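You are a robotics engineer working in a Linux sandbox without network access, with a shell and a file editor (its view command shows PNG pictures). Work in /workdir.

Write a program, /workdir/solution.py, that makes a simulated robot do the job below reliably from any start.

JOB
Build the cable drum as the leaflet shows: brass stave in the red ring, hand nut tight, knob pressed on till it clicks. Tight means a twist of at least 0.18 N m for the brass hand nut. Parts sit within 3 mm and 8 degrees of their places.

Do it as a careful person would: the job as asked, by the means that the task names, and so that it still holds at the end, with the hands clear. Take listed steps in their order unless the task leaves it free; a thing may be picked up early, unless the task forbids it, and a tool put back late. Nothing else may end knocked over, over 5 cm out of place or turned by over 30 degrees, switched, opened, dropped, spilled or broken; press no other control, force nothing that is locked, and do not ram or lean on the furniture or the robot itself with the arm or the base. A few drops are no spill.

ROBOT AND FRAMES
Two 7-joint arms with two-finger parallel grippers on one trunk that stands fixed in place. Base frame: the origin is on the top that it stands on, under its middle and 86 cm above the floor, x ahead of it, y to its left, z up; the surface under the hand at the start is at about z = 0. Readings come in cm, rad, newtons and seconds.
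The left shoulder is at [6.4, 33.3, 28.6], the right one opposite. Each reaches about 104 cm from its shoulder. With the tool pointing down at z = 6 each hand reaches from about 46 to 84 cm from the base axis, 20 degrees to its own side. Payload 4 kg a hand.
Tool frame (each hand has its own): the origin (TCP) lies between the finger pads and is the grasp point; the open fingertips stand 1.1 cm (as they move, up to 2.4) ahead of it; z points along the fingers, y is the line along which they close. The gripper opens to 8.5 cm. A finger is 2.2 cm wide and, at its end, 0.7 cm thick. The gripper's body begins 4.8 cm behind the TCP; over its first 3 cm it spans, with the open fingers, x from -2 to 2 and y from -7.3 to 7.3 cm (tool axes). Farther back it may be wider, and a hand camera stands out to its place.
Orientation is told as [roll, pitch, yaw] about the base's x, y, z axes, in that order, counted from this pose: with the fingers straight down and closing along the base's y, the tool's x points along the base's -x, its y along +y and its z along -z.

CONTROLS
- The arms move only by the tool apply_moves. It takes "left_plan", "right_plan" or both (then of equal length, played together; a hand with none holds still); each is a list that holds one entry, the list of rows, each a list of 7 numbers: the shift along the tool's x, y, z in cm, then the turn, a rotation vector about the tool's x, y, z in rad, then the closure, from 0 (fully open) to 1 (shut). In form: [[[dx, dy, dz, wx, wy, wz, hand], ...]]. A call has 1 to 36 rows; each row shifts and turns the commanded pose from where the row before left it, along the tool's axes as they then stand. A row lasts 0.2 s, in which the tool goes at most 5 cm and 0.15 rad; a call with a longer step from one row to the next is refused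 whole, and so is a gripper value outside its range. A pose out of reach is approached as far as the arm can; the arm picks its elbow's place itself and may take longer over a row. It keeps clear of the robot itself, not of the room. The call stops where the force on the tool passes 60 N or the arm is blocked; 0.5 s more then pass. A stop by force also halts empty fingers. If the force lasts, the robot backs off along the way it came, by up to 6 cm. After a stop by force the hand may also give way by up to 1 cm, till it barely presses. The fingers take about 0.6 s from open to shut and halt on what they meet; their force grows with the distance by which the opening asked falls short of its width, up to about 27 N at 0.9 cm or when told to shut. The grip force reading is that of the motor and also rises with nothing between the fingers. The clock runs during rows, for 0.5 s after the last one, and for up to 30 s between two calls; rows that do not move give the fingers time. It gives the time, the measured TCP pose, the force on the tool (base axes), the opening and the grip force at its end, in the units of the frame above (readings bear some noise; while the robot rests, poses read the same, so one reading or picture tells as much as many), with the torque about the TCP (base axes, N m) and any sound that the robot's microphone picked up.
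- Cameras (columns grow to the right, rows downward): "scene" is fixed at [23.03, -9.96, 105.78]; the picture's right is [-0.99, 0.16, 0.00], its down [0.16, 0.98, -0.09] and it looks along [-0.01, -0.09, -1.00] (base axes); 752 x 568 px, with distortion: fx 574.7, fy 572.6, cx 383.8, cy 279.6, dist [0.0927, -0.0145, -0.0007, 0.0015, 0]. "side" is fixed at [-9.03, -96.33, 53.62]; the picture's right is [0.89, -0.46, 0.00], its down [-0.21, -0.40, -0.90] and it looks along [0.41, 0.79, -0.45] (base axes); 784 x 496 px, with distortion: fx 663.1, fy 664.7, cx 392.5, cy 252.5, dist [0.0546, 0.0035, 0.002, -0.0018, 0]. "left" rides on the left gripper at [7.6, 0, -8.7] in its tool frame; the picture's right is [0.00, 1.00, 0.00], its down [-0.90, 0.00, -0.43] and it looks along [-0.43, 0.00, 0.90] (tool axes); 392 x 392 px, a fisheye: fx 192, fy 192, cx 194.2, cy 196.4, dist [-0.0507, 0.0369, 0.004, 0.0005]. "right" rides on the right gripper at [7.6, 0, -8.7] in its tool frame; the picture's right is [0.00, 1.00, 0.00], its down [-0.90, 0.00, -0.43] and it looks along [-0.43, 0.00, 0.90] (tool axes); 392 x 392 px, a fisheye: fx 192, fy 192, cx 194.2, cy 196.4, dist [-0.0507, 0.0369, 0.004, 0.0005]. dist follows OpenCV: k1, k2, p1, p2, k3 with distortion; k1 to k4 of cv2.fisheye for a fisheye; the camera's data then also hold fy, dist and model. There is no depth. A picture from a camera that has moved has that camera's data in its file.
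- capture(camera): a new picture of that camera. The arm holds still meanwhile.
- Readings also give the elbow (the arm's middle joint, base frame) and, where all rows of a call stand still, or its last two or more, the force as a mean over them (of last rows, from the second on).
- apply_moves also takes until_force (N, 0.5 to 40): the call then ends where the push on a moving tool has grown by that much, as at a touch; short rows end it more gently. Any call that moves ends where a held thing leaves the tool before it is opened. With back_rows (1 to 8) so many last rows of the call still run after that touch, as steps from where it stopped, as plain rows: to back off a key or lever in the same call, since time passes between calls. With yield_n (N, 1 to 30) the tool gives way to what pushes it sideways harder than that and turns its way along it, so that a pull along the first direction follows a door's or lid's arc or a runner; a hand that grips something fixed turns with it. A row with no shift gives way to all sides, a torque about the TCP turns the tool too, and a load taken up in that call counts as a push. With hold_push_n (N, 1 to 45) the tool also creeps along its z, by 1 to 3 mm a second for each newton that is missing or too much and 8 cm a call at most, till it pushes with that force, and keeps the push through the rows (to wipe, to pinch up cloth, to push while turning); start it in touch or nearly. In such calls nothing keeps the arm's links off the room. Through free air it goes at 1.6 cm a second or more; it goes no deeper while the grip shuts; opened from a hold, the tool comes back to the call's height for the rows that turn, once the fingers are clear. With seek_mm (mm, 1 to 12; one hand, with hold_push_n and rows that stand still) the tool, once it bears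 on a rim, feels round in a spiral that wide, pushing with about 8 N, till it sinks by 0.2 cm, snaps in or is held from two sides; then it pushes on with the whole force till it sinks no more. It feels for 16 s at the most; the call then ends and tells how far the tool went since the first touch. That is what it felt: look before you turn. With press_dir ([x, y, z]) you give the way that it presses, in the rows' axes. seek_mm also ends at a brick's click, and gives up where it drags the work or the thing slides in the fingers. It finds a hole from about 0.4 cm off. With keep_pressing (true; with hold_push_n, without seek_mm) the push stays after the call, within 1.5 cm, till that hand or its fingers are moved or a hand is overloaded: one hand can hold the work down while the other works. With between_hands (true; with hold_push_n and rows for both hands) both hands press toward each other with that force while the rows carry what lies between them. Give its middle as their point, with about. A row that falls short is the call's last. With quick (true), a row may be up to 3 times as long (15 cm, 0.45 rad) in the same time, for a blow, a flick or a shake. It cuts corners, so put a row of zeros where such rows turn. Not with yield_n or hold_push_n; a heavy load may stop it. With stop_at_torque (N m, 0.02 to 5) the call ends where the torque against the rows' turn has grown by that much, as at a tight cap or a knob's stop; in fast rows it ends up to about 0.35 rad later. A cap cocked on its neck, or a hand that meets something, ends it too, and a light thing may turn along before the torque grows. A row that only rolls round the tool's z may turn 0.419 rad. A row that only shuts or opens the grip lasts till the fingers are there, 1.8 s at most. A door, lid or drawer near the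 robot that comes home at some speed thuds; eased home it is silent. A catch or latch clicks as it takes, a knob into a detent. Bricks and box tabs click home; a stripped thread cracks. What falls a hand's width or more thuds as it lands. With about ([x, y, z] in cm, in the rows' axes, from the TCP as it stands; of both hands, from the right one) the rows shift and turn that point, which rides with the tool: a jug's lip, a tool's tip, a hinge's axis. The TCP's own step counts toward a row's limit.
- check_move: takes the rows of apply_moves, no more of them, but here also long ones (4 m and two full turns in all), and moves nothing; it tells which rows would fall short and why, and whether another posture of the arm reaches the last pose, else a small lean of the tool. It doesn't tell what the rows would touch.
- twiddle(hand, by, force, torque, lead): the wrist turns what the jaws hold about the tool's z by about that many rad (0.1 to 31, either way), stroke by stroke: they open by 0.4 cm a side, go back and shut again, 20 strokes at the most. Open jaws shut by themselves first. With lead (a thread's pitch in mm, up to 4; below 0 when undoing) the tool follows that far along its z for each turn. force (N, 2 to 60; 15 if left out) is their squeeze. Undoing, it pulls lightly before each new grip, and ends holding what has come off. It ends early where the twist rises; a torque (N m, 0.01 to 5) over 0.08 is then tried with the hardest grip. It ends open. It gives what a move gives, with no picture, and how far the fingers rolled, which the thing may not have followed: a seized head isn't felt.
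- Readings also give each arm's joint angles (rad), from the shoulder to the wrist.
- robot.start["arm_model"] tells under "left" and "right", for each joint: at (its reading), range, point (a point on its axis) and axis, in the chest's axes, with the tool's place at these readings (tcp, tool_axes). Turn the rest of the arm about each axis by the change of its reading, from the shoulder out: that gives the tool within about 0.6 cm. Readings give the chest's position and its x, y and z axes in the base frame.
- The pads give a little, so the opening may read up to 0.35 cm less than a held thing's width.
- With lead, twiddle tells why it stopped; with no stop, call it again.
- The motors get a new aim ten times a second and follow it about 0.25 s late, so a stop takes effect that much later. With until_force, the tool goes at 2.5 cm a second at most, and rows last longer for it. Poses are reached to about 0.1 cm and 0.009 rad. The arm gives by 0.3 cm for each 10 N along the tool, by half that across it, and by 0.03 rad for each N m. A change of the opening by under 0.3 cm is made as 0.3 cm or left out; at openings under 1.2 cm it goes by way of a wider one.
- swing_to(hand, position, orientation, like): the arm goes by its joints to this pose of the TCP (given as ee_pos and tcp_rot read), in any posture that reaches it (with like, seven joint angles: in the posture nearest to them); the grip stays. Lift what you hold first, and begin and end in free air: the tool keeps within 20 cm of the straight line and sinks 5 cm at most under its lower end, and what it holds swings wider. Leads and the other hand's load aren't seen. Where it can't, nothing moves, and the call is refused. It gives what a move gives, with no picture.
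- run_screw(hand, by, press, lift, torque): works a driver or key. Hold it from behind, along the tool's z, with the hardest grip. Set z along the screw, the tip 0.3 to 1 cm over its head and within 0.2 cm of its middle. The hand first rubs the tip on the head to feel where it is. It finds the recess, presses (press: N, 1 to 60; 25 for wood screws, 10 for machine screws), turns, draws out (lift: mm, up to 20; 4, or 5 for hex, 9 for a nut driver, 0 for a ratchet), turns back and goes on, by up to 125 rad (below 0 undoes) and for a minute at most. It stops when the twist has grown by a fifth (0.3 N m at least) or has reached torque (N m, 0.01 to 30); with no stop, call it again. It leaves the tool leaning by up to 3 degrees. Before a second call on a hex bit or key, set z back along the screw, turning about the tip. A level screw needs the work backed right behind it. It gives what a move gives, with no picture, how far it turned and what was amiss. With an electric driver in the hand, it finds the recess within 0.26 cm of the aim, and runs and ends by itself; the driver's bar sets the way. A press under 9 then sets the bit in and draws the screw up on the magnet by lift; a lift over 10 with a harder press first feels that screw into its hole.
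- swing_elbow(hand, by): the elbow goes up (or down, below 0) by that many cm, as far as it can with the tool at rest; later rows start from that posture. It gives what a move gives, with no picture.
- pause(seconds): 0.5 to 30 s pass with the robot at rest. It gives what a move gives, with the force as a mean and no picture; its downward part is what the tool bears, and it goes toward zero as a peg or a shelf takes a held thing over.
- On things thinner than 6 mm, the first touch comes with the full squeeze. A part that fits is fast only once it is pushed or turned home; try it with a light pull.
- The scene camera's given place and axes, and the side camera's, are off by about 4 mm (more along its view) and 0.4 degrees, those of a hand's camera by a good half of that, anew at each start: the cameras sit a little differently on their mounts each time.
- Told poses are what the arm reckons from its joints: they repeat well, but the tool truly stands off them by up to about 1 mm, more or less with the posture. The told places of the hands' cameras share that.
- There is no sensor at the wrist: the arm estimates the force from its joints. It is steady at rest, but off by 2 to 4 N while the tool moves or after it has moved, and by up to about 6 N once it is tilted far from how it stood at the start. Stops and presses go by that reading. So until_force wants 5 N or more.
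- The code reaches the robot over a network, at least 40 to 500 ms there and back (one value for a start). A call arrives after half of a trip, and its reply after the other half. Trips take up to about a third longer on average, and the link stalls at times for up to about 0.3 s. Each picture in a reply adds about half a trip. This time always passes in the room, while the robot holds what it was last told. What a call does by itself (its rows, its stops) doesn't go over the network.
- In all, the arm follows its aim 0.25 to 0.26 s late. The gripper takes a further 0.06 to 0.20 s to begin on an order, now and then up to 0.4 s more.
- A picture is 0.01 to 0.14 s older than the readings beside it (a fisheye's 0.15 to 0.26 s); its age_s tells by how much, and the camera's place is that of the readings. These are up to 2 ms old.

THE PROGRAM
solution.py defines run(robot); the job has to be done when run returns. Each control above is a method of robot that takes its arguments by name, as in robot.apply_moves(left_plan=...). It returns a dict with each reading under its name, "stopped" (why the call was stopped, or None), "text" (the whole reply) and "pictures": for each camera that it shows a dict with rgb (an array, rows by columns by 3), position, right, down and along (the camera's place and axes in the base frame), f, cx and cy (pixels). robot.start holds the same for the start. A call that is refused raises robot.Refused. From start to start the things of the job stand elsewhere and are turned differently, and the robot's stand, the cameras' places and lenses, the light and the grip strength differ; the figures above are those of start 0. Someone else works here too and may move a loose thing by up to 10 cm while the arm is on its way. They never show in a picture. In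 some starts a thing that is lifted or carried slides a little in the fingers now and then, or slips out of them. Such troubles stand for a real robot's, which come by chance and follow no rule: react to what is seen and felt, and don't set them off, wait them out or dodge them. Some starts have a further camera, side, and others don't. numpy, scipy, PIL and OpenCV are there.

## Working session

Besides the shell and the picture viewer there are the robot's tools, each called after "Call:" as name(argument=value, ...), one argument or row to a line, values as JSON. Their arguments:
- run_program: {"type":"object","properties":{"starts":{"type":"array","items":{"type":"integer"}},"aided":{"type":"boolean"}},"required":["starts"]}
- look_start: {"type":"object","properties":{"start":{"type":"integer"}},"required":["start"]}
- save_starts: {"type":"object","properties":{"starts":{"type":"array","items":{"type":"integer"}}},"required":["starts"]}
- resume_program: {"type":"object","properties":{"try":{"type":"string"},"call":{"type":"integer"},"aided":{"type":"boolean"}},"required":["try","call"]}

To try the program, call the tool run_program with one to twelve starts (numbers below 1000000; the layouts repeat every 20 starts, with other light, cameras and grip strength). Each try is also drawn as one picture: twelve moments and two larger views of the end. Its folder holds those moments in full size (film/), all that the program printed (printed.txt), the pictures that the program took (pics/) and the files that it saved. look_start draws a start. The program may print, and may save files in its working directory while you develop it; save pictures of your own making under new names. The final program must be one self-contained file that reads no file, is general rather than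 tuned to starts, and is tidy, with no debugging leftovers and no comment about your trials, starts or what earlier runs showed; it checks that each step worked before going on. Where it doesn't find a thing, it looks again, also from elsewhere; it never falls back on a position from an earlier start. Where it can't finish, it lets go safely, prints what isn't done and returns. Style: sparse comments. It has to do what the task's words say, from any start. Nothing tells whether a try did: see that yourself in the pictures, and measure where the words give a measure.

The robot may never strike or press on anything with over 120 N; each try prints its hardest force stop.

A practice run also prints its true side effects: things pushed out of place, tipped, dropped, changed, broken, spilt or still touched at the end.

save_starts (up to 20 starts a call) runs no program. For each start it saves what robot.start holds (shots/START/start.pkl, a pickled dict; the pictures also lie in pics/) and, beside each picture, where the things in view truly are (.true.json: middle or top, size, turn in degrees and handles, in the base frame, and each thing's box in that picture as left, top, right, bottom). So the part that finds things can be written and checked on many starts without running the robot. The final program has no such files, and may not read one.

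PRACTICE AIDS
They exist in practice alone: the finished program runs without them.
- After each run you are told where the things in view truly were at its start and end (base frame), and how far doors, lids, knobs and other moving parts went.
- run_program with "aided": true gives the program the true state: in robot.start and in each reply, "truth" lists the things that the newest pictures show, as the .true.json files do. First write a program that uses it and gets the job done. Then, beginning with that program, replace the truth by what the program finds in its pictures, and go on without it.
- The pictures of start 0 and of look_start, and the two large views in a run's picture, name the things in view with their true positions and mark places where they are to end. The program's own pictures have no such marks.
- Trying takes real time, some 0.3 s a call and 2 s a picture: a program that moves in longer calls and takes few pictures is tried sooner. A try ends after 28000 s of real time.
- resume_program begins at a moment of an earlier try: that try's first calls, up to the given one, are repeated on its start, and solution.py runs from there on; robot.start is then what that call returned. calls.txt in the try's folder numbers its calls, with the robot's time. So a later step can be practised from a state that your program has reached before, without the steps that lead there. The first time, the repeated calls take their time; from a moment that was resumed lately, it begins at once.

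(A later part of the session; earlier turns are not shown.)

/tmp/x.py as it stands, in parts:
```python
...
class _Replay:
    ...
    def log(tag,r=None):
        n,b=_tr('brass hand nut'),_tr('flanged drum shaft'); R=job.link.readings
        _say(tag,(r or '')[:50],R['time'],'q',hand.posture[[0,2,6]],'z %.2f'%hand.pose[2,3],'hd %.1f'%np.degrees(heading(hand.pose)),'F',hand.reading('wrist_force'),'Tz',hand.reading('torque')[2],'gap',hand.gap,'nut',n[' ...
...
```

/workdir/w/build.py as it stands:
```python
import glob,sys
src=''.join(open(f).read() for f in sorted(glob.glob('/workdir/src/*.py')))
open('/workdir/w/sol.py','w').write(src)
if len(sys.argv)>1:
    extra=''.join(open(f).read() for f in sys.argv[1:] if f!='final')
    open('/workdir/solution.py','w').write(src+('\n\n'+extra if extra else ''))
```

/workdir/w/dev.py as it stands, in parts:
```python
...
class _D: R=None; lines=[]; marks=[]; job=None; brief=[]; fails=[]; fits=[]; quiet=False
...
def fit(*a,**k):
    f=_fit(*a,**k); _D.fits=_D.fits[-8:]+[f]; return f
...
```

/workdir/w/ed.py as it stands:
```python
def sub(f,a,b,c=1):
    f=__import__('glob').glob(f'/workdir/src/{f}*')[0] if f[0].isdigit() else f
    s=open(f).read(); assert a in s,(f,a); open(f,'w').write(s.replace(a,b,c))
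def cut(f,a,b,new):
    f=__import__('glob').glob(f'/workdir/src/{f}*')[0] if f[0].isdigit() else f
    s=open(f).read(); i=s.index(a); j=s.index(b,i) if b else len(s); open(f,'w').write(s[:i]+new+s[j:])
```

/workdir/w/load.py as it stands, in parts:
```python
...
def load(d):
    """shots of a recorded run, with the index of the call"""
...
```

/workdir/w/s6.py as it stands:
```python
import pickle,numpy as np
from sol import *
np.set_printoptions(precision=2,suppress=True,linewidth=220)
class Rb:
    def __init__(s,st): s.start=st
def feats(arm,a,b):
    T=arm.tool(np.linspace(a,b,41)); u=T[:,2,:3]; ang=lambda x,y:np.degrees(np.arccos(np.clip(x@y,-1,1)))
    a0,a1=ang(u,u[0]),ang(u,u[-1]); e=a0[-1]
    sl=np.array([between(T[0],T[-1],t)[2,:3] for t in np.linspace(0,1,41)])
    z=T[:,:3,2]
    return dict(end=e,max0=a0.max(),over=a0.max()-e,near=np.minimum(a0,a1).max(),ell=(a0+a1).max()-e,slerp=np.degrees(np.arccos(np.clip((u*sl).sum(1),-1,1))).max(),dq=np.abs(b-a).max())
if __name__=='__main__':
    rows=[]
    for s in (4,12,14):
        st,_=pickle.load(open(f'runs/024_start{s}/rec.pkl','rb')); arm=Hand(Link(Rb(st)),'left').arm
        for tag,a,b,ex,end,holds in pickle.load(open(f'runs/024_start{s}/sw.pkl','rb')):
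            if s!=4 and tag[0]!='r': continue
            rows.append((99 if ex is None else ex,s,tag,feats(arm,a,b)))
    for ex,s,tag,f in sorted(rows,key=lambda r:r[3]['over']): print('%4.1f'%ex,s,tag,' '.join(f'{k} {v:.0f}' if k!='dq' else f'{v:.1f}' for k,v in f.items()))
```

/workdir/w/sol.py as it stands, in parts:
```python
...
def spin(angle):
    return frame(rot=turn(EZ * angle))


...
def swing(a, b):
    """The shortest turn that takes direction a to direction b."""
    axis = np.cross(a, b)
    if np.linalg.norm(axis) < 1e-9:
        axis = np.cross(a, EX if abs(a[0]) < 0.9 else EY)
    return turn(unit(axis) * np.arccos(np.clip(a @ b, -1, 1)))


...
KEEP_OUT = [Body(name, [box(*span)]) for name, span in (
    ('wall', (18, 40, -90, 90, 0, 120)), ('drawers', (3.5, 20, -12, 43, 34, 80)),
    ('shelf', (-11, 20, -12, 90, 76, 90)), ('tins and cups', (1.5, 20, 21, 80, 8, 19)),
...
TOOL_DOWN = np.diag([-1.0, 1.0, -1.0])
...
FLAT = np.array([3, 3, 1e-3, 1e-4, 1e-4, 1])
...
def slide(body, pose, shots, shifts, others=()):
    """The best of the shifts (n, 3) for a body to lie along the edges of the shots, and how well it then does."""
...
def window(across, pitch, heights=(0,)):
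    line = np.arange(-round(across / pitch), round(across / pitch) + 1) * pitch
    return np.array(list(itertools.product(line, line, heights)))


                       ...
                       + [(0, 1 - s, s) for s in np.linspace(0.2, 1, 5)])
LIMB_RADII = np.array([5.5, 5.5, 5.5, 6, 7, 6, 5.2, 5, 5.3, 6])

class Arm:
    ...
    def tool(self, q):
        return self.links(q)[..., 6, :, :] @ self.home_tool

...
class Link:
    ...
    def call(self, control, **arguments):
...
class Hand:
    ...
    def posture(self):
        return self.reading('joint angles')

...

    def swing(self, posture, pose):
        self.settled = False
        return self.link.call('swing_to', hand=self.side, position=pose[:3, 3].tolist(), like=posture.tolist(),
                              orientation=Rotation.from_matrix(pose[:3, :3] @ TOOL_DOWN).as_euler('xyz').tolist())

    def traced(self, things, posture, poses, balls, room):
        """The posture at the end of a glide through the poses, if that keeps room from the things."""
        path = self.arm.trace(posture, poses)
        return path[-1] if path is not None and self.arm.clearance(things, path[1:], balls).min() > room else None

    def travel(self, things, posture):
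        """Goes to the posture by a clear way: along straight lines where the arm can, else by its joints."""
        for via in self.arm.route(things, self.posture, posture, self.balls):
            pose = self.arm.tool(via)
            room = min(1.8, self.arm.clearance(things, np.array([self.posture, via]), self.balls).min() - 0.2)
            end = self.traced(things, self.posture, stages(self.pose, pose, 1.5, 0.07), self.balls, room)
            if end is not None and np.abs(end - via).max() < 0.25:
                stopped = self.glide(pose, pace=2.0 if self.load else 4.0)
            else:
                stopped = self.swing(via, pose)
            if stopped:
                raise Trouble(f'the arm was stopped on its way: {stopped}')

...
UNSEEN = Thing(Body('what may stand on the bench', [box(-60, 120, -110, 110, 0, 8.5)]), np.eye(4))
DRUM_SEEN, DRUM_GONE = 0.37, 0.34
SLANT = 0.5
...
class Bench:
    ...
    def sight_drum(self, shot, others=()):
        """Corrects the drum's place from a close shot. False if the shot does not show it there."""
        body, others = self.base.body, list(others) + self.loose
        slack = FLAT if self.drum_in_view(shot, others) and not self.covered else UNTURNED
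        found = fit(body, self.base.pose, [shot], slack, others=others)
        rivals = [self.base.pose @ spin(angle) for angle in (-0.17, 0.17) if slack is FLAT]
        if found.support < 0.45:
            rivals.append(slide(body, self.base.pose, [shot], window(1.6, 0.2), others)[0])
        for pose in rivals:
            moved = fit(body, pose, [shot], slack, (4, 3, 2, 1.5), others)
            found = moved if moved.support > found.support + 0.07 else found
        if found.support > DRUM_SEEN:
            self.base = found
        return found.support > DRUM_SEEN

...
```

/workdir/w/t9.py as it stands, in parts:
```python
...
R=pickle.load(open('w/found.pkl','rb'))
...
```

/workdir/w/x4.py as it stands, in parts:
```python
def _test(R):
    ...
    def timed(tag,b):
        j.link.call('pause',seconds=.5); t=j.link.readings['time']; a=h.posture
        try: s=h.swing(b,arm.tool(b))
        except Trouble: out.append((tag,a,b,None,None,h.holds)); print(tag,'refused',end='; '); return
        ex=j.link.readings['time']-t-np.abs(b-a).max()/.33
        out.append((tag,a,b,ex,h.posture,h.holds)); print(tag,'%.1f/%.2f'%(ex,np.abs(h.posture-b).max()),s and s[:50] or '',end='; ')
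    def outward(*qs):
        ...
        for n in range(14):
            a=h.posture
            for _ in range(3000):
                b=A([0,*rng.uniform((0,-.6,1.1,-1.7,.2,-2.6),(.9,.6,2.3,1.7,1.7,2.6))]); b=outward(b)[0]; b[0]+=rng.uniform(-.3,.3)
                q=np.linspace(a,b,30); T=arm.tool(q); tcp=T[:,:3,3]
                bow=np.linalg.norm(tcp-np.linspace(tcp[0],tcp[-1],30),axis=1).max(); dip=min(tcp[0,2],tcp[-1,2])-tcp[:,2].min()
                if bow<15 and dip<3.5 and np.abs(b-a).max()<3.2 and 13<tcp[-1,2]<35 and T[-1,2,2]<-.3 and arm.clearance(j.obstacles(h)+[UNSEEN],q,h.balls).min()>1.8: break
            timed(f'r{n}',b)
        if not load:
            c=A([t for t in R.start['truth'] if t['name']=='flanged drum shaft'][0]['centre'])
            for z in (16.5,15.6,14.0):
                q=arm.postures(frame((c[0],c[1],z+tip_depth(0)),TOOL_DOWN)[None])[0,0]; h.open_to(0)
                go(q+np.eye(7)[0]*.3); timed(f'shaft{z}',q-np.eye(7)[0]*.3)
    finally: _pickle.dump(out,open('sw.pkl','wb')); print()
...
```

```bash
cd /workdir && export OMP_NUM_THREADS=1 && python3 w/build.py >/dev/null && python3 w/s6.py; python3 - <<'E'
import pickle,numpy as np,sys
sys.path.insert(0,'w')
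F=pickle.load(open('w/swf.pkl','rb'))
print(len(F))
g=np.array([f['grip'] for f in F]); print((g>5).sum())
for f in F:
    ex=f['dt']-f['dq']/.33
    if f['grip']>5 and (ex>1.5 or f['ref']): print(f['name'],f['c'],'%.1f'%ex,f['ref'],'dq %.2f grip %.1f'%(f['dq'],f['grip']))
E
```

```text
 2.9 4 306 end 66 max0 66 over 0 near 51 ell 35 slerp 20 1.7
99.0 4 58 end 90 max0 90 over 0 near 53 ell 17 slerp 71 2.6
99.0 4 r0 end 61 max0 61 over 0 near 30 ell 0 slerp 18 1.6
 3.6 4 r1 end 55 max0 55 over 0 near 28 ell 2 slerp 1 0.5
 0.7 4 r4 end 76 max0 76 over 0 near 39 ell 3 slerp 6 1.9
 0.5 4 r5 end 62 max0 62 over 0 near 31 ell 1 slerp 4 1.0
 0.5 4 r6 end 22 max0 22 over 0 near 11 ell 0 slerp 0 0.5
 1.3 4 r8 end 49 max0 49 over 0 near 25 ell 2 slerp 2 0.7
 0.8 4 r9 end 51 max0 51 over 0 near 25 ell 0 slerp 11 1.4
 1.5 4 r10 end 69 max0 69 over 0 near 46 ell 24 slerp 34 2.4
 1.1 4 r11 end 67 max0 67 over 0 near 35 ell 4 slerp 11 1.0
 0.8 4 r12 end 23 max0 23 over 0 near 11 ell 0 slerp 1 0.5
 0.5 4 r13 end 35 max0 35 over 0 near 18 ell 1 slerp 5 1.1
 1.0 12 r1 end 41 max0 41 over 0 near 21 ell 2 slerp 2 0.7
 2.8 12 r3 end 81 max0 81 over 0 near 43 ell 7 slerp 3 1.4
 0.8 12 r4 end 66 max0 66 over 0 near 34 ell 4 slerp 16 1.7
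 2.9 12 r5 end 43 max0 43 over 0 near 29 ell 15 slerp 8 1.2
 0.6 12 r6 end 84 max0 84 over 0 near 41 ell 0 slerp 15 1.9
 0.6 12 r7 end 60 max0 60 over 0 near 31 ell 2 slerp 14 2.1
 0.7 12 r8 end 24 max0 24 over 0 near 12 ell 0 slerp 3 1.0
 0.7 12 r9 end 55 max0 55 over 0 near 31 ell 8 slerp 12 2.1
 1.4 12 r10 end 68 max0 68 over 0 near 40 ell 12 slerp 3 1.8
 1.1 12 r11 end 22 max0 22 over 0 near 11 ell 0 slerp 3 1.0
 0.4 12 r12 end 49 max0 49 over 0 near 27 ell 7 slerp 2 2.7
 0.7 14 r0 end 44 max0 44 over 0 near 23 ell 2 slerp 8 1.0
 2.8 14 r1 end 108 max0 108 over 0 near 57 ell 10 slerp 27 2.6
99.0 14 r2 end 76 max0 76 over 0 near 46 ell 16 slerp 6 1.4
 1.7 14 r3 end 80 max0 80 over 0 near 41 ell 4 slerp 12 1.1
 0.8 14 r4 end 32 max0 32 over 0 near 17 ell 1 slerp 3 0.6
 2.0 14 r5 end 42 max0 42 over 0 near 26 ell 12 slerp 5 1.1
 1.1 14 r6 end 39 max0 39 over 0 near 32 ell 34 slerp 44 2.4
 0.6 14 r8 end 67 max0 67 over 0 near 34 ell 3 slerp 3 2.4
 2.9 14 r9 end 83 max0 83 over 0 near 46 ell 10 slerp 9 1.3
 0.7 14 r10 end 67 max0 67 over 0 near 35 ell 4 slerp 4 1.3
 1.2 14 r12 end 49 max0 49 over 0 near 24 ell 1 slerp 5 0.9
 1.1 4 r7 end 7 max0 7 over 0 near 7 ell 13 slerp 9 1.1
 0.5 14 r11 end 41 max0 42 over 1 near 23 ell 7 slerp 16 1.9
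99.0 4 r2 end 52 max0 53 over 2 near 36 ell 22 slerp 20 2.3
99.0 14 r7 end 81 max0 84 over 4 near 62 ell 44 slerp 85 3.1
99.0 14 r13 end 83 max0 89 over 6 near 62 ell 44 slerp 89 2.7
 0.6 12 r2 end 2 max0 10 over 8 near 9 ell 17 slerp 10 1.8
99.0 12 r13 end 49 max0 59 over 10 near 54 ell 59 slerp 63 2.5
 4.2 12 r0 end 29 max0 43 over 14 near 29 ell 37 slerp 41 1.9
99.0 4 r3 end 3 max0 18 over 15 near 15 ell 30 slerp 17 2.8
99.0 4 305 end 39 max0 83 over 43 near 79 ell 120 slerp 98 4.6
1850
707
010_start2 59 1.8 False dq 3.28 grip 38.1
010_start2 72 2.3 False dq 2.41 grip 38.3
010_start2 109 1.7 False dq 1.13 grip 38.1
010_start9 102 1.5 False dq 1.34 grip 37.8
012_start16 121 8.1 False dq 1.79 grip 33.4
012_start16 140 22.7 False dq 0.53 grip 33.2
012_start16 175 8.0 False dq 4.65 grip 33.3
012_start16 188 1.7 False dq 2.36 grip 33.2
014_start42 243 1.6 False dq 0.58 grip 33.1
014_start42 269 9.5 False dq 3.35 grip 33.8
014_start42 287 27.9 False dq 1.18 grip 33.5
016_start80 50 1.7 False dq 2.15 grip 33.0
016_start80 97 1.6 False dq 1.77 grip 29.4
016_start80 143 1.8 False dq 1.33 grip 28.9
016_start80 149 1.8 False dq 1.57 grip 28.9
016_start80 193 1.8 False dq 1.86 grip 29.1
016_start80 239 1.8 False dq 1.93 grip 32.7
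016_start80 245 1.8 False dq 1.14 grip 33.3
016_start80 313 1.9 False dq 1.10 grip 33.3
016_start80 319 1.8 False dq 1.22 grip 33.2
016_start80 333 1.6 False dq 0.67 grip 40.9
016_start80 432 1.7 False dq 1.17 grip 32.7
016_start80 478 1.8 False dq 1.57 grip 32.8
016_start80 570 1.7 False dq 1.69 grip 31.5
016_start80 615 1.7 False dq 2.29 grip 33.0
016_start80 716 2.1 False dq 0.70 grip 30.6
016_start80 724 1.8 False dq 1.69 grip 30.9
016_start80 768 -4.1 True dq 1.34 grip 40.8
016_start80 797 1.6 False dq 0.81 grip 41.0
016_start85 458 1.8 False dq 0.95 grip 33.3
016_start85 478 25.1 False dq 0.92 grip 33.9
016_start85 484 7.8 False dq 1.04 grip 33.8
016_start85 504 26.0 False dq 2.12 grip 33.5
016_start87 242 2.1 False dq 0.63 grip 37.8
016_start91 253 1.8 False dq 0.56 grip 54.2
016_start92 477 2.5 False dq 1.47 grip 32.9
016_start93 266 1.6 False dq 1.32 grip 39.2
016_start94 357 3.2 False dq 0.95 grip 30.8
016_start97 126 10.4 False dq 1.05 grip 29.5
016_start97 145 13.6 False dq 0.80 grip 29.6
016_start97 177 1.8 False dq 0.49 grip 29.5
016_start97 192 31.1 False dq 0.46 grip 29.8
016_start97 332 3.2 False dq 0.87 grip 33.8
016_start97 362 2.0 False dq 0.69 grip 42.1
016_start98 108 1.6 False dq 1.92 grip 27.0
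016_start98 111 8.7 False dq 1.75 grip 27.4
016_start98 117 12.9 False dq 2.21 grip 26.5
016_start98 129 31.3 False dq 0.92 grip 27.4
016_start98 132 1.6 False dq 1.35 grip 27.5
016_start98 148 1.8 False dq 0.93 grip 34.0
016_start98 203 1.6 False dq 1.19 grip 27.6
016_start98 249 1.5 False dq 1.67 grip 27.4
016_start98 255 1.7 False dq 1.24 grip 27.5
016_start98 311 1.7 False dq 0.69 grip 27.0
016_start98 522 1.7 False dq 1.13 grip 25.2
016_start98 567 1.6 False dq 1.44 grip 27.4
016_start98 585 1.5 False dq 1.44 grip 17.9
016_start98 737 1.5 False dq 1.57 grip 24.7
016_start98 743 1.5 False dq 1.60 grip 24.3
016_start99 166 1.9 False dq 1.24 grip 29.1
016_start99 181 2.1 False dq 0.41 grip 36.1
016_start99 652 2.0 False dq 0.87 grip 35.5
017_start80 5 1.8 False dq 1.16 grip 32.9
017_start80 8 11.3 False dq 1.67 grip 32.7
017_start80 11 1.7 False dq 2.32 grip 33.2
018_start97 8 14.7 False dq 1.12 grip 29.7
018_start97 17 1.7 False dq 2.53 grip 29.6
019_start93 8 6.5 False dq 0.84 grip 29.7
019_start93 199 5.2 False dq 1.81 grip 31.1
019_start93 225 13.4 False dq 2.22 grip 31.4
019_start93 244 30.6 False dq 0.73 grip 31.6
021_start0 73 8.6 False dq 2.85 grip 22.3
021_start0 95 7.6 False dq 1.85 grip 21.8
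021_start0 101 13.8 False dq 2.05 grip 21.7
021_start13 96 2.4 False dq 0.83 grip 40.4
021_start13 102 1.5 False dq 0.32 grip 39.9
021_start13 114 1.6 False dq 0.31 grip 40.4
021_start16 55 2.8 False dq 0.37 grip 45.5
021_start19 86 2.4 False dq 0.68 grip 29.1
021_start19 105 1.6 False dq 1.06 grip 28.4
021_start19 108 2.5 False dq 1.46 grip 28.7
021_start19 114 3.1 False dq 1.81 grip 28.9
021_start2 102 1.7 False dq 1.37 grip 38.5
021_start2 108 1.5 False dq 1.78 grip 38.6
021_start2 119 1.6 False dq 1.26 grip 38.4
021_start2 135 1.6 False dq 0.39 grip 38.4
021_start4 56 15.9 False dq 0.71 grip 43.7
021_start4 90 9.1 False dq 3.13 grip 31.9
021_start4 108 8.2 False dq 2.66 grip 31.4
021_start4 114 14.2 False dq 1.88 grip 31.6
021_start9 120 1.7 False dq 0.44 grip 30.8
022_start16 55 2.9 False dq 0.37 grip 46.0
022_start16 115 8.6 False dq 0.74 grip 37.7
022_start16 127 21.6 False dq 1.43 grip 36.9
022_start19 93 2.5 False dq 1.21 grip 28.9
022_start19 96 1.7 False dq 1.57 grip 28.5
022_start19 113 1.7 False dq 1.02 grip 32.2
022_start19 116 3.2 False dq 1.43 grip 32.3
022_start19 119 1.7 False dq 1.89 grip 32.4
022_start19 122 4.1 False dq 1.16 grip 32.5
022_start2 81 1.5 False dq 1.73 grip 38.7
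022_start4 56 22.8 False dq 0.68 grip 43.7
022_start4 91 10.0 False dq 2.31 grip 31.7
022_start4 116 9.5 False dq 3.03 grip 35.4
022_start4 122 17.3 False dq 1.45 grip 34.9
023_start72 58 -7.9 True dq 2.62 grip 36.9
023_start72 59 1.6 False dq 1.14 grip 36.9
023_start72 489 3.1 False dq 1.45 grip 36.8
023_start73 108 1.7 False dq 0.37 grip 36.2
023_start73 246 3.7 False dq 0.74 grip 26.9
023_start73 249 1.9 False dq 0.90 grip 26.6
023_start74 99 10.7 False dq 0.83 grip 33.9
023_start74 102 1.7 False dq 0.46 grip 34.0
023_start74 279 1.6 False dq 1.74 grip 35.7
023_start76 235 2.0 False dq 1.15 grip 42.6
023_start77 269 2.8 False dq 0.71 grip 48.8
023_start77 270 1.6 False dq 0.77 grip 48.1
023_start77 277 1.6 False dq 0.49 grip 48.7
023_start79 235 1.8 False dq 0.64 grip 47.2
023_start83 304 4.1 False dq 0.72 grip 30.5
023_start83 305 -13.9 True dq 4.57 grip 31.2
023_start83 308 3.3 False dq 1.00 grip 30.9
```

```bash
cd /workdir && export OMP_NUM_THREADS=1 && python3 - <<'E'
import sys; sys.path.insert(0,'w')
from ed import *
cut('60','    def swing(self, posture, pose):','    def traced(','''    def swing(self, posture):
        """Swings the joints straight to the posture. A load is tipped by stages, or the arm takes a way of its own."""
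        self.settled = False
        way = np.linspace(self.posture, posture, 101)
        poses = self.arm.tool(way)
        tipped = np.linalg.norm(np.diff(poses[:, 2, :3], axis=0), axis=1).cumsum()
        count = int(tipped[-1] / 0.3) + 1 if self.load else 1
        for i in [*np.searchsorted(tipped, tipped[-1] * np.arange(1, count) / count) + 1, -1]:
            angles = Rotation.from_matrix(poses[i, :3, :3] @ TOOL_DOWN).as_euler('xyz')
            stopped = self.link.call('swing_to', hand=self.side, position=poses[i, :3, 3].tolist(),
                                     orientation=angles.tolist(), like=way[i].tolist())
            if stopped:
                return stopped
        return None

''')
sub('60','stopped = self.swing(via, pose)','stopped = self.swing(via)')
sub('50','LIMB_RADII = np.array([5.5, 5.5, 5.5, 6, 7, 6, 5.2, 5, 5.3, 6])','LIMB_RADII = np.array([5.5, 6, 6.5, 7.5, 8.5, 7.5, 6, 5, 5.3, 6])')
sub('20',"('drawers', (3.5, 20, -12, 43, 34, 80))","('drawers', (2.5, 20, -12, 43, 34, 80))")
cut('70','''        rivals = [self.base.pose @ spin(angle)''','''        if found.support > DRUM_SEEN:
            self.base = found
        return found.support > DRUM_SEEN''','''        rivals = [(self.base.pose @ spin(angle), DRUM_SEEN) for angle in (-0.17, 0.17) if slack is FLAT]
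        if found.support < 0.45:
            rivals.append((slide(body, self.base.pose, [shot], window(1.6, 0.2), others)[0], DRUM_SURE))
        for pose, least in rivals:
            moved = fit(body, pose, [shot], slack, (4, 3, 2, 1.5), others)
            found = moved if moved.support > max(found.support + 0.07, least) else found
''')
sub('70','DRUM_SEEN, DRUM_GONE = 0.37, 0.34','DRUM_SURE, DRUM_SEEN, DRUM_GONE = 0.47, 0.37, 0.34')
E
grep -n "LIMB_RADII\|\.swing(" src/* w/dev.py w/mock.py w/x*.py; python3 w/build.py; cat w/dev.py | head -80; sed -n 1,80p w/mock.py
```

```text
src/50_arm.py:72:LIMB_RADII = np.array([5.5, 6, 6.5, 7.5, 8.5, 7.5, 6, 5, 5.3, 6])
src/50_arm.py:158:        return clearance(things, centres, np.r_[balls[:, 3], LIMB_RADII], limit)
src/60_hand.py:71:        limbs = np.column_stack([self.arm.limbs(self.posture), LIMB_RADII])
src/60_hand.py:145:                stopped = self.swing(via)
src/60_hand.py:158:        gaps = clearance(things, self.arm.limbs(postures), LIMB_RADII, 6.0)
src/80_grip.py:142:    fine &= clearance(things, hand.arm.limbs(q), LIMB_RADII) > 1.0
w/x4.py:11:        try: s=h.swing(b,arm.tool(b))
import pickle as _pickle, time as _time, traceback as _tb
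np.set_printoptions(precision=2,suppress=True,linewidth=200)
_NAMES={'flanged drum shaft':BASE,'brass stave':BRASS_STAVE,'silver stave':SILVER_STAVE,'long sleeve':SLEEVE,'top flange':FLANGE,'red ball bearing':BEARING,'blue collar':COLLAR,'drum sprocket':SPROCKET,'orange crank arm':CRANK,'thick washer':WASHER,'brass hand nut':NUT,'black crank knob':KNOB}
class _D: R=None; lines=[]; marks=[]; job=None; brief=[]; fails=[]; fits=[]; quiet=False
def _say(*a,brief=False):
    line=f'[{len(_D.R.log)}] '+' '.join(str(x) for x in a); _D.lines.append(line)
    if brief: _D.brief.append(line[:130])
class Recorder:
    def __init__(s,robot):
        s._r=robot; s.start=robot.start; s.Refused=robot.Refused; s.log=[]; s.t0=_time.time(); s.spent=0; s.truth=robot.start.get('truth'); s.seen={}
    def __getattr__(s,name):
        def f(**kw):
            t=_time.time()
            try: o=getattr(s._r,name)(**kw)
            except s.Refused as ex:
                s.log.append((name,kw,str(ex))); _say('REFUSED',name,str(ex)[:200],brief=True); raise
            s.spent+=_time.time()-t; s.log.append((name,kw,o))
            if o.get('heard'): _say('heard',o['heard'])
            if o.get('stopped') and 'as much as was asked' not in o['stopped']: _say('stopped',o['stopped'][:100])
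            if o.get('truth'):
                s.truth=o['truth']
                for x in s.truth:
                    if x['name']=='silver stave': continue
                    old=s.seen.get(x['name']); s.seen[x['name']]=x; J=_D.job
                    if old and J and np.linalg.norm(np.subtract(old['centre'],x['centre']))>.45 and not any(t is not None and t.body is _NAMES.get(x['name']) for t in (J.hand.load,J.lost)):
                        _say('MOVED',x['name'],old['centre'],'->',x['centre'],x['tilt'],'tcp',J.hand.pose[:3,3])
            return o
        return f
def _vs(thing):
    T=[t for t in _D.R.truth or [] if _NAMES.get(t['name']) and _NAMES[t['name']].name==thing.body.name]
    if not T: return ''
    body=_NAMES[T[0]['name']]; mid=carry(thing.pose,body.middle); t=min(T,key=lambda t:np.linalg.norm(mid-t['centre']))
    tl=np.degrees(tilt(thing.pose)); tt=t['tilt']
    if body in TWO_ENDED: tl,tt=min(tl,180-tl),min(tt,180-tt)
    y=f" dyaw {wrap(np.degrees(heading(thing.pose))-t['yaw'],60 if body in(SPROCKET,FLANGE) else 360):.1f}" if body in(BASE,CRANK,SPROCKET,FLANGE) else ''
    return f"| err {mid-t['centre']} tilt {tl:.1f}/{tt}{y}"
def _mark(tag,*things):
    J=_D.job; _D.marks.append((tag,len(_D.R.log)-1,J.hand.mount.pose.copy(),[(t.body.name,t.pose.copy()) for t in things],len(J.base.body.solids)))
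def _wrap(cls,name,before=None,after=None):
    old=getattr(cls,name)
    def new(s,*a,**k):
        c=before(s,*a,**k) if before else None
        r=old(s,*a,**k)
        if after: after(s,r,c,*a,**k)
        return r
    setattr(cls,name,new)
_fit=fit
def fit(*a,**k):
    f=_fit(*a,**k); _D.fits=_D.fits[-8:]+[f]; return f
_merit=merit
def merit(*a):
    _D.merit=_merit(*a); return _D.merit
_ti=Trouble.__init__
def _tinit(s,m):
    _ti(s,m)
    if 'no clear way' not in m: _say('TROUBLE',m,f'(merit {getattr(_D,"merit",0):.2f} gap {_D.job.hand.gap})',brief=True)
Trouble.__init__=_tinit
def _b(s,robot): _D.job=s
_wrap(Job,'__init__',_b)
def _a(s,r,c):
    for t in s.loose: _mark('stock',t)
    _say('stock done; hand',s.hand.side,'mount',(inverse(HAND_CAMERA)@s.hand.mount.pose)[:3,3],'t',s.link.readings['time'])
_wrap(Bench,'take_stock',None,_a)
def _b(s,part,plan):
    g=plan.grip.poses[plan.turn]
    _say('TAKE',part.body.name,part.middle,f'tilt {np.degrees(tilt(part.pose)):.0f} cost {plan.cost:.1f} lean {np.degrees(np.arctan2(g[2,0],-g[2,2])):.0f} w {plan.grip.width:.1f}/{plan.grip.opening:.1f}',s.hand.side,'t',s.link.readings['time'])
_wrap(Job,'take',_b,lambda s,r,c,*a:_say(' held gap',s.hand.gap))
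def _a(s,r,c,part,shots): _mark('part',r); _say(' part d',r.middle-part.middle,f'merit {_D.merit:.2f} sup {r.support:.2f}',_vs(r))
_wrap(Bench,'sight_part',None,_a)
def _a(s,r,c,shot):
    h=s.hand.held; _mark('load',h,Thing(h.body,s.hand.pose@c),s.base); d=(s.hand.load.pose@inverse(c)); m=h.body.middle
    _say(' load d',carry(s.hand.load.pose,m)-carry(c,m),np.degrees(turn_vector(d[:3,:3])).round(1),'sup %.2f'%r,_vs(h))
_wrap(Bench,'sight_load',lambda s,shot:s.hand.load.pose.copy(),_a)
def _a(s,r,c,*a,**k): _mark('drum',s.base); _say(' drum d',(s.base.pose-c)[:2,3],f'{np.degrees(wrap(heading(s.base.pose)-heading(c))):.1f} sup {getattr(s.base,"support",0) if r else _D.fits[-1].support:.2f}','' if r else 'NOT SEEN',_vs(Thing(BASE,s.base.pose)),brief=not r)
_wrap(Bench,'sight_drum',lambda s,*a,**k:s.base.pose.copy(),_a)
_wrap(Bench,'drum_is_gone',None,lambda s,r,c,shot:r and _say('DRUM GONE %.2f'%_D.fits[-1].support,_vs(Thing(BASE,s.base.pose)),brief=True))
def _a(s,r,c): _mark('drum',s.base); _say('DRUM FOUND moved %.2f'%r,_vs(Thing(BASE,s.base.pose)),brief=True)
_wrap(Bench,'find_drum',None,_a)
def _a(s,r,c): _mark('drum',s.base); _say(' crank d',(s.base.pose-c)[:2,3],f'{np.degrees(wrap(heading(s.base.pose)-heading(c))):.1f} sup {_D.fits[-1].support:.2f}',_vs(Thing(CRANK,s.base.pose@step_for(CRANK).seat)))
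_wrap(Job,'sight_crank',lambda s:s.base.pose.copy(),_a)
from room import *
class Mock:
    """kinematic stand-in"""
    class Refused(Exception): pass
    def __init__(m,s):
        m.start=start(s); m.r=dict(m.start); m.A=arms(m.start); m.t=0; m.n={}
    def put(m,h,q):
        T=m.A[h].tool(q); m.r=dict(m.r); m.r[h+'_joint angles']=q; m.r[h+'_ee_pos']=T[:3,3]; m.r[h+'_tcp_rot']=Rotation.from_matrix(T[:3,:3]@TOOL_DOWN).as_euler('xyz')
    def swing_to(m,hand,position,orientation,like):
        m.t+=np.abs(np.array(like)-m.r[hand+'_joint angles']).max()/.33+1; m.n['swing']=m.n.get('swing',0)+1; m.put(hand,np.array(like)); return m.r
    def apply_moves(m,**kw):
        for h in HANDS:
            for row in kw.get(h+'_plan',[[]])[0]:
                T=toolpose(m.r,h)@frame(row[:3],turn(row[3:6])); q=m.A[h].solve(T[None],np.array(m.r[h+'_joint angles'])[None],4)[0][0]; m.put(h,q); m.t+=.2
                m.r[h+'_finger_gap']=8.52*(1-row[6]) if row[6]<1 else getattr(m,'width',0)
        m.t+=.5; m.n['glide']=m.n.get('glide',0)+1; return m.r
    def twiddle(m,**k): return dict(m.r,stopped='twist')
    def pause(m,seconds): m.t+=seconds; return m.r
    def capture(m,camera): return m.start
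if __name__=='__main__':
    import time
    for s in range(20):
        m=Mock(s); b=Bench(m); t=time.time()
        try: b.get_bearings()
        except Trouble as e: print('TROUBLE',e)
        R=inverse(room(s)); print(s,b.hand.side,pstr(R@b.leaflet),'park',(R@b.other(b.hand).pose)[:3,3].round(),b.other(b.hand).posture.round(1),m.n,round(m.t),round(time.time()-t,1),[int(np.degrees(np.pi-tilt(x.carrier))) for x in b.shots],[int(x.eye[2]) for x in b.shots])
```

```bash
cd /workdir && export OMP_NUM_THREADS=1 && python3 - <<'E'
s=open('w/x4.py').read()
s=s.replace("try: s=h.swing(b,arm.tool(b))","n0=len(_D.R.log)\n        try: s=h.swing(b)")
s=s.replace("""        out.append((tag,a,b,ex,h.posture,h.holds)); print(tag,'%.1f/%.2f'%(ex,np.abs(h.posture-b).max()),s and s[:50] or '',end='; ')""",
"""        legs=[]; t0,q0=t,a
        for name,kw,o in _D.R.log[n0:]:
            q1=np.array(o['left_joint angles']); legs.append('%.1f'%(o['time']-t0-np.abs(q1-q0).max()/.33)); t0,q0=o['time'],q1
        out.append((tag,a,b,ex,h.posture,h.holds)); print(tag,','.join(legs),'/%.2f'%np.abs(h.posture-b).max(),s and s[:50] or '',end='; ')""")
s=s.replace("        if not load:\n            c=A(","        if False:\n            c=A(")
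open('w/x5.py','w').write(s)
E
python3 w/build.py w/dev.py w/x5.py; nohup python3 w/t9.py "range(20)" x > w/t9_024.txt 2>&1 &
sleep 2
```

```text
(no output)
```

Call:
run_program(
  starts=[4,12,14],
  aided=true,
)

```text
start 4: the program ran to its end; ended at 436 s after 210 calls; force stops 0; side effects: drum sleeve is still touched; picture: runs/025_start4/film.png
truly, at the start (base frame, cm): flanged drum shaft middle [35.4, 28.1, 7.4], turned -126.0 degrees; brass stave middle [49.8, 42.4, 4.5], turned -126.0 degrees; silver stave middle [46.4, 37.7, 4.5], turned -126.0 degrees; silver stave middle [48.3, 50.6, 4.5], turned -126.0 degrees; silver stave middle [44.9, 45.9, 4.5], turned -126.0 degrees; silver stave middle [41.5, 41.2, 4.5], turned -126.0 degrees; silver stave middle [53.2, 47.1, 4.5], turned -126.0 degrees; long sleeve middle [21.6, 19.6, 3.5], turned -133.0 degrees; top flange middle [57.5, 36.8, 2.1], turned -126.0 degrees; red ball bearing middle [21.1, -0.9, 1.3], turned 70.0 degrees; blue collar middle [32.3, 1.3, 1.7], turned 85.0 degrees; drum sprocket middle [24.4, 13.1, 1.7], turned -133.0 degrees; orange crank arm middle [15.5, 17.2, 2.5], turned 132.0 degrees; thick washer middle [18.6, 6.9, 2.0], turned -133.0 degrees; brass hand nut middle [11.7, 1.0, 0.8], turned -174.0 degrees; black crank knob middle [40.1, 16.0, 1.5], turned -83.0 degrees
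truly, at the end (base frame, cm): flanged drum shaft middle [34.0, 33.1, 7.4], turned -126.0 degrees; brass stave middle [49.8, 42.4, 4.5], turned -126.0 degrees; silver stave middle [46.4, 37.7, 4.5], turned -126.0 degrees; silver stave middle [48.3, 50.6, 4.5], turned -126.0 degrees; silver stave middle [44.9, 45.9, 4.5], turned -126.0 degrees; silver stave middle [41.5, 41.2, 4.5], turned -126.0 degrees; silver stave middle [53.2, 47.1, 4.5], turned -126.0 degrees; long sleeve middle [-27.6, 61.1, 21.7], turned -31.0 degrees; top flange middle [57.5, 36.8, 2.1], turned -126.0 degrees; red ball bearing middle [21.1, -0.9, 1.3], turned 70.0 degrees; blue collar middle [32.3, 1.3, 1.7], turned 85.0 degrees; drum sprocket middle [24.4, 13.1, 1.7], turned -133.0 degrees; orange crank arm middle [15.5, 17.2, 2.5], turned 132.0 degrees; thick washer middle [18.6, 6.9, 2.0], turned -133.0 degrees; brass hand nut middle [11.7, 1.0, 0.8], turned -174.0 degrees; black crank knob middle [40.1, 16.0, 1.5], turned -83.0 degrees
load sleeve
305 0.8,0.9,0.8,0.9,0.9,0.8,0.9,0.9,0.9,0.8,0.8,0.9 /0.03 ; 306 0.9,1.0,0.8,0.9,0.9,0.9,1.0 /0.06 ; 58 0.9,1.0,0.9,0.8,1.0,0.8,0.9 /0.03 ; r0 0.9,0.9,0.9,0.9,0.9,0.8 /0.08 ; r1 0.9,1.0,0.8 /0.08 ; r2 0.9,0.8,0.9 /0.02 ; r3 0.9,0.9,0.8,0.8,0.9 /0.04 ; r4 0.9,0.9 /0.04 ; r5 0.9,0.9,0.8,1.0,0.8 /0.04 ; r6 0.9,0.7,0.8 /0.03 ; r7 0.9,0.9,1.0,0.9 /0.07 ; r8 1.6,1.5,0.8,0.8,0.9 /0.03 ; r9 0.9,0.8,0.9,0.9,0.8,1.1,0.8,0.9,0.9 /0.06 ; r10 0.9,0.8,0.9 /0.05 ; r11 0.9,0.8,0.9,1.1 /0.04 ; r12 0.6 /0.01 ; r13 0.9,0.9,0.9,0.9,0.9 /0.01 ; 
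3 notes; 
calls 210 sim 435.4 real 1330 robot 1273

start 12: the program ran to its end; ended at 334 s after 166 calls; force stops 0; side effects: drum sleeve is still touched; picture: runs/025_start12/film.png
truly, at the start (base frame, cm): flanged drum shaft middle [38.5, 24.7, 7.4], turned -24.0 degrees; brass stave middle [51.5, 39.6, 4.5], turned -137.0 degrees; silver stave middle [47.3, 35.7, 4.5], turned -137.0 degrees; silver stave middle [51.7, 48.0, 4.5], turned -137.0 degrees; silver stave middle [47.4, 44.0, 4.5], turned -137.0 degrees; silver stave middle [43.2, 40.0, 4.5], turned -137.0 degrees; silver stave middle [55.8, 43.6, 4.5], turned -137.0 degrees; long sleeve middle [44.5, 7.3, 1.3], turned -62.0 degrees; top flange middle [58.0, 32.7, 2.1], turned -137.0 degrees; red ball bearing middle [10.3, 9.7, 1.4], turned 0.0 degrees; blue collar middle [21.8, -2.6, 1.3], turned 0.0 degrees; drum sprocket middle [25.2, 12.3, 1.7], turned -135.0 degrees; orange crank arm middle [16.0, 2.7, 1.9], turned 136.0 degrees; thick washer middle [19.2, 6.3, 2.0], turned -135.0 degrees; brass hand nut middle [28.7, 4.7, 1.8], turned 18.0 degrees; black crank knob middle [27.9, 17.9, 2.8], turned -10.0 degrees
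truly, at the end (base frame, cm): flanged drum shaft middle [38.5, 24.7, 7.4], turned -24.0 degrees; brass stave middle [51.5, 39.6, 4.5], turned -137.0 degrees; silver stave middle [47.3, 35.7, 4.5], turned -137.0 degrees; silver stave middle [51.7, 48.0, 4.5], turned -137.0 degrees; silver stave middle [47.4, 44.0, 4.5], turned -137.0 degrees; silver stave middle [43.2, 40.0, 4.5], turned -137.0 degrees; silver stave middle [55.8, 43.6, 4.5], turned -137.0 degrees; long sleeve middle [-38.0, 84.5, 17.4], turned 126.0 degrees; top flange middle [58.0, 32.7, 2.1], turned -137.0 degrees; red ball bearing middle [10.3, 9.7, 1.4], turned 0.0 degrees; blue collar middle [21.8, -2.6, 1.3], turned 0.0 degrees; drum sprocket middle [25.2, 12.3, 1.7], turned -135.0 degrees; orange crank arm middle [16.0, 2.7, 1.9], turned 136.0 degrees; thick washer middle [19.2, 6.3, 2.0], turned -135.0 degrees; brass hand nut middle [28.7, 4.7, 1.8], turned 18.0 degrees; black crank knob middle [27.9, 17.9, 2.8], turned -10.0 degrees
load sleeve
305 1.0,0.7,0.8,0.9,0.7,0.9,0.8,0.7,0.8,0.8,1.0,0.7 /0.03 ; 306 0.8,0.8,0.8,0.8,0.9,0.8,0.8 /0.01 ; 58 0.8,0.8,0.8,0.7,0.9,0.8,0.7 /0.00 ; r0 0.8,0.8,0.7 /0.09 ; r1 0.9,0.8,0.8,0.7 /0.04 ; r2 0.9,0.8,0.8,0.9,0.7,0.9 /0.03 ; r3 0.7 /0.01 ; r4 0.8,0.9,0.8,0.8,0.8,0.8,0.9 /0.01 ; r5 0.9,0.8,0.8,0.9,0.8,1.2 /0.02 ; r6 1.0,0.8,0.8,0.8 /0.04 ; r7 0.8,0.7 /0.02 ; r8 0.8,0.8,0.8,0.8,0.9 /0.08 ; r9 0.8,0.8,0.8,0.8 /0.02 ; r10 0.9,0.8,0.8,0.9,0.8,0.8 /0.23 ; r11 0.6 /0.03 ; r12 0.7,0.9,0.8,0.8,0.8,0.8 /0.08 ; r13 0.7,0.9,0.8,0.8,0.7 /0.02 ; 
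0 notes; 
calls 166 sim 333.9 real 1176 robot 1095

start 14: the program ran to its end; ended at 303 s after 155 calls; force stops 0; side effects: drum sleeve is still touched; picture: runs/025_start14/film.png
truly, at the start (base frame, cm): flanged drum shaft middle [36.7, 25.0, 7.4], turned -55.0 degrees; brass stave middle [51.0, 42.0, 4.5], turned -132.0 degrees; silver stave middle [47.1, 37.6, 4.5], turned -132.0 degrees; silver stave middle [50.4, 50.3, 4.5], turned -132.0 degrees; silver stave middle [46.5, 46.0, 4.5], turned -132.0 degrees; silver stave middle [42.6, 41.6, 4.5], turned -132.0 degrees; silver stave middle [54.8, 46.3, 4.5], turned -132.0 degrees; long sleeve middle [21.8, 21.0, 3.5], turned 40.0 degrees; top flange middle [60.9, 28.9, 2.1], turned 132.0 degrees; red ball bearing middle [9.1, 2.4, 0.5], turned 13.0 degrees; blue collar middle [29.1, 5.4, 1.7], turned 138.0 degrees; drum sprocket middle [26.3, 11.5, 1.7], turned -133.0 degrees; orange crank arm middle [34.5, 1.3, 3.3], turned -133.0 degrees; thick washer middle [20.5, 5.3, 2.0], turned -133.0 degrees; brass hand nut middle [25.4, -5.3, 1.2], turned -176.0 degrees; black crank knob middle [26.6, 18.7, 2.8], turned -121.0 degrees
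truly, at the end (base frame, cm): flanged drum shaft middle [36.7, 25.0, 7.4], turned -55.0 degrees; brass stave middle [51.0, 42.0, 4.5], turned -132.0 degrees; silver stave middle [47.1, 37.6, 4.5], turned -132.0 degrees; silver stave middle [50.4, 50.3, 4.5], turned -132.0 degrees; silver stave middle [46.5, 46.0, 4.5], turned -132.0 degrees; silver stave middle [42.6, 41.6, 4.5], turned -132.0 degrees; silver stave middle [54.8, 46.3, 4.5], turned -132.0 degrees; long sleeve middle [-19.8, 77.2, 21.4], turned 159.0 degrees; top flange middle [60.9, 28.9, 2.1], turned 132.0 degrees; red ball bearing middle [9.1, 2.4, 0.5], turned 13.0 degrees; blue collar middle [29.1, 5.4, 1.7], turned 138.0 degrees; drum sprocket middle [26.3, 11.5, 1.7], turned -133.0 degrees; orange crank arm middle [34.6, 1.3, 3.3], turned -133.0 degrees; thick washer middle [20.5, 5.3, 2.0], turned -133.0 degrees; brass hand nut middle [25.4, -5.3, 1.2], turned -176.0 degrees; black crank knob middle [26.6, 18.7, 2.8], turned -121.0 degrees
load sleeve
305 0.8,0.7,0.9,0.7,0.9,0.7,0.9,0.8,0.9,0.7,0.8,0.8 /0.04 ; 306 0.8,0.8,0.7,0.9,0.9,0.8,0.9 /0.06 ; 58 0.8,0.8,0.8,0.8,0.7,0.8,0.8 /0.03 ; r0 0.8,0.8,0.8,0.8 /0.07 ; r1 0.8,0.7 /0.03 ; r2 0.8,0.8,0.8,0.8,0.8,0.8,0.9,0.8 /0.09 ; r3 0.8,0.8,0.7 /0.05 ; r4 1.0,1.0 /0.04 ; r5 0.7,0.9,0.8,0.8 /0.14 ; r6 0.8,0.7,0.8,0.8 /0.01 ; r7 1.6,0.7,0.8 /0.08 ; r8 1.5,0.7,0.7 /0.02 ; r9 0.8,0.8 /0.12 ; r10 1.5,0.7,0.8,0.6 /0.16 ; r11 0.8,0.7,0.8,0.8 /0.08 ; r12 0.8,0.8,0.8,0.8 /0.11 ; r13 0.9,0.7,0.9 /0.03 ; 
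0 notes; 
calls 155 sim 303.1 real 992 robot 929
```

```bash
cd /workdir && cat w/t9_024.txt; ls w/t9*.txt
```

```text
 0 sle3/30 top3/45 bea5/-15 col5/30 spr4/15 cra4/0 was4/-15 han1/0 kno1/0 56s sim 276
 1 sle5/75 top3/30 bea4/15 col4/15~ spr4/15 cra3/15 was3/15 han3/45 kno1/0 79s sim 272
 2 sle5/45 top4/30 bea4/15 col4/15 spr3/0 cra4/0 was3/15 han2/-15 kno1/0 73s sim 268
 4 sle2/30 top3/45 bea4/15~ col3/0 spr3/15 cra4/30 was3/15 han2/-15 kno5/60 30s sim 265
 5 sle3/30 top3/45 bea3/0 col4/15 spr4/15 cra4/0 was3/15 han1/0 kno8/-60~ 35s sim 264
 3 sle5/60 top4/30 bea7/-30~ col7/45*~->[36.  7.]t0 col3/0 spr3/0 cra4/0 was3/15 han1/0 kno5/-45 126s sim 387
 6 sle3/30 top3/45 bea7/45 col3/15 spr3/15 cra4/-15 was3/15 han1/0 kno1/0 49s sim 262
 8 sle2/30 top3/45 bea4/15 col4/30 spr3/15 cra4/-15 was3/15 han2/0~ kno1/0 64s sim 267
 7 sle10/-45 top3/30 bea5/30 col4/15 spr6/-30 cra4/0 was3/15 han2/-15 kno5/60~ 124s sim 311
 9 sle2/30 top3/45 bea4/15 col6/-45 spr3/15 cra5/15 was3/15 han1/0 kno1/0 30s sim 270
10 sle4/45 top4/45 bea4/15 col5/-30 spr3/15 cra1/0->[41. 18.]t0 cra4/0 was3/15 han3/-15 kno1/0 60s sim 308
11 sle6/60~ top3/45 bea3/0 col3/15 spr4/15 cra3/0 was4/15 han2/-15 kno1/0 55s sim 288
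12 sle6/60 top4/30 bea7/60~ col5/15~ spr3/15 cra3/-30~->[36. 51.]t1 cra3/0 was3/15 han1/0 kno2/0 88s sim 326
13 sle6/60~ top3/30 bea4/15 col4/15 spr3/15 cra4/0 was3/15 han1/0 kno9/-105 86s sim 308
14 sle2/30 top4/30 bea6/-30 col3/0 spr3/0 cra2/15 was3/15 han2/-15 kno2/-15 20s sim 252
15 sle2/30 top3/45 bea4/15 col12/-90~ spr4/15 cra2/15 was3/15 han2/0 kno1/0 36s sim 281
16 sle2/30 top4/45 bea6/60~ col4/30 spr3/15 cra3/0 was3/15 han1/0 kno3/45 39s sim 266
17 sle4/45 top5/60 bea6/30 col4/30 spr3/15 cra3/0 was3/0 han1/0 kno1/0 50s sim 282
18 sle8/75~ top3/45 bea4/15 col4/15 spr3/15 cra3/0 was4/15 han1/0 kno3/-15 71s sim 267
19 sle6/60~ top4/30 bea5/30 col6/60 spr3/0 cra4/0 was3/15 han1/0 kno5/60 93s sim 278
w/t9_024.txt
```

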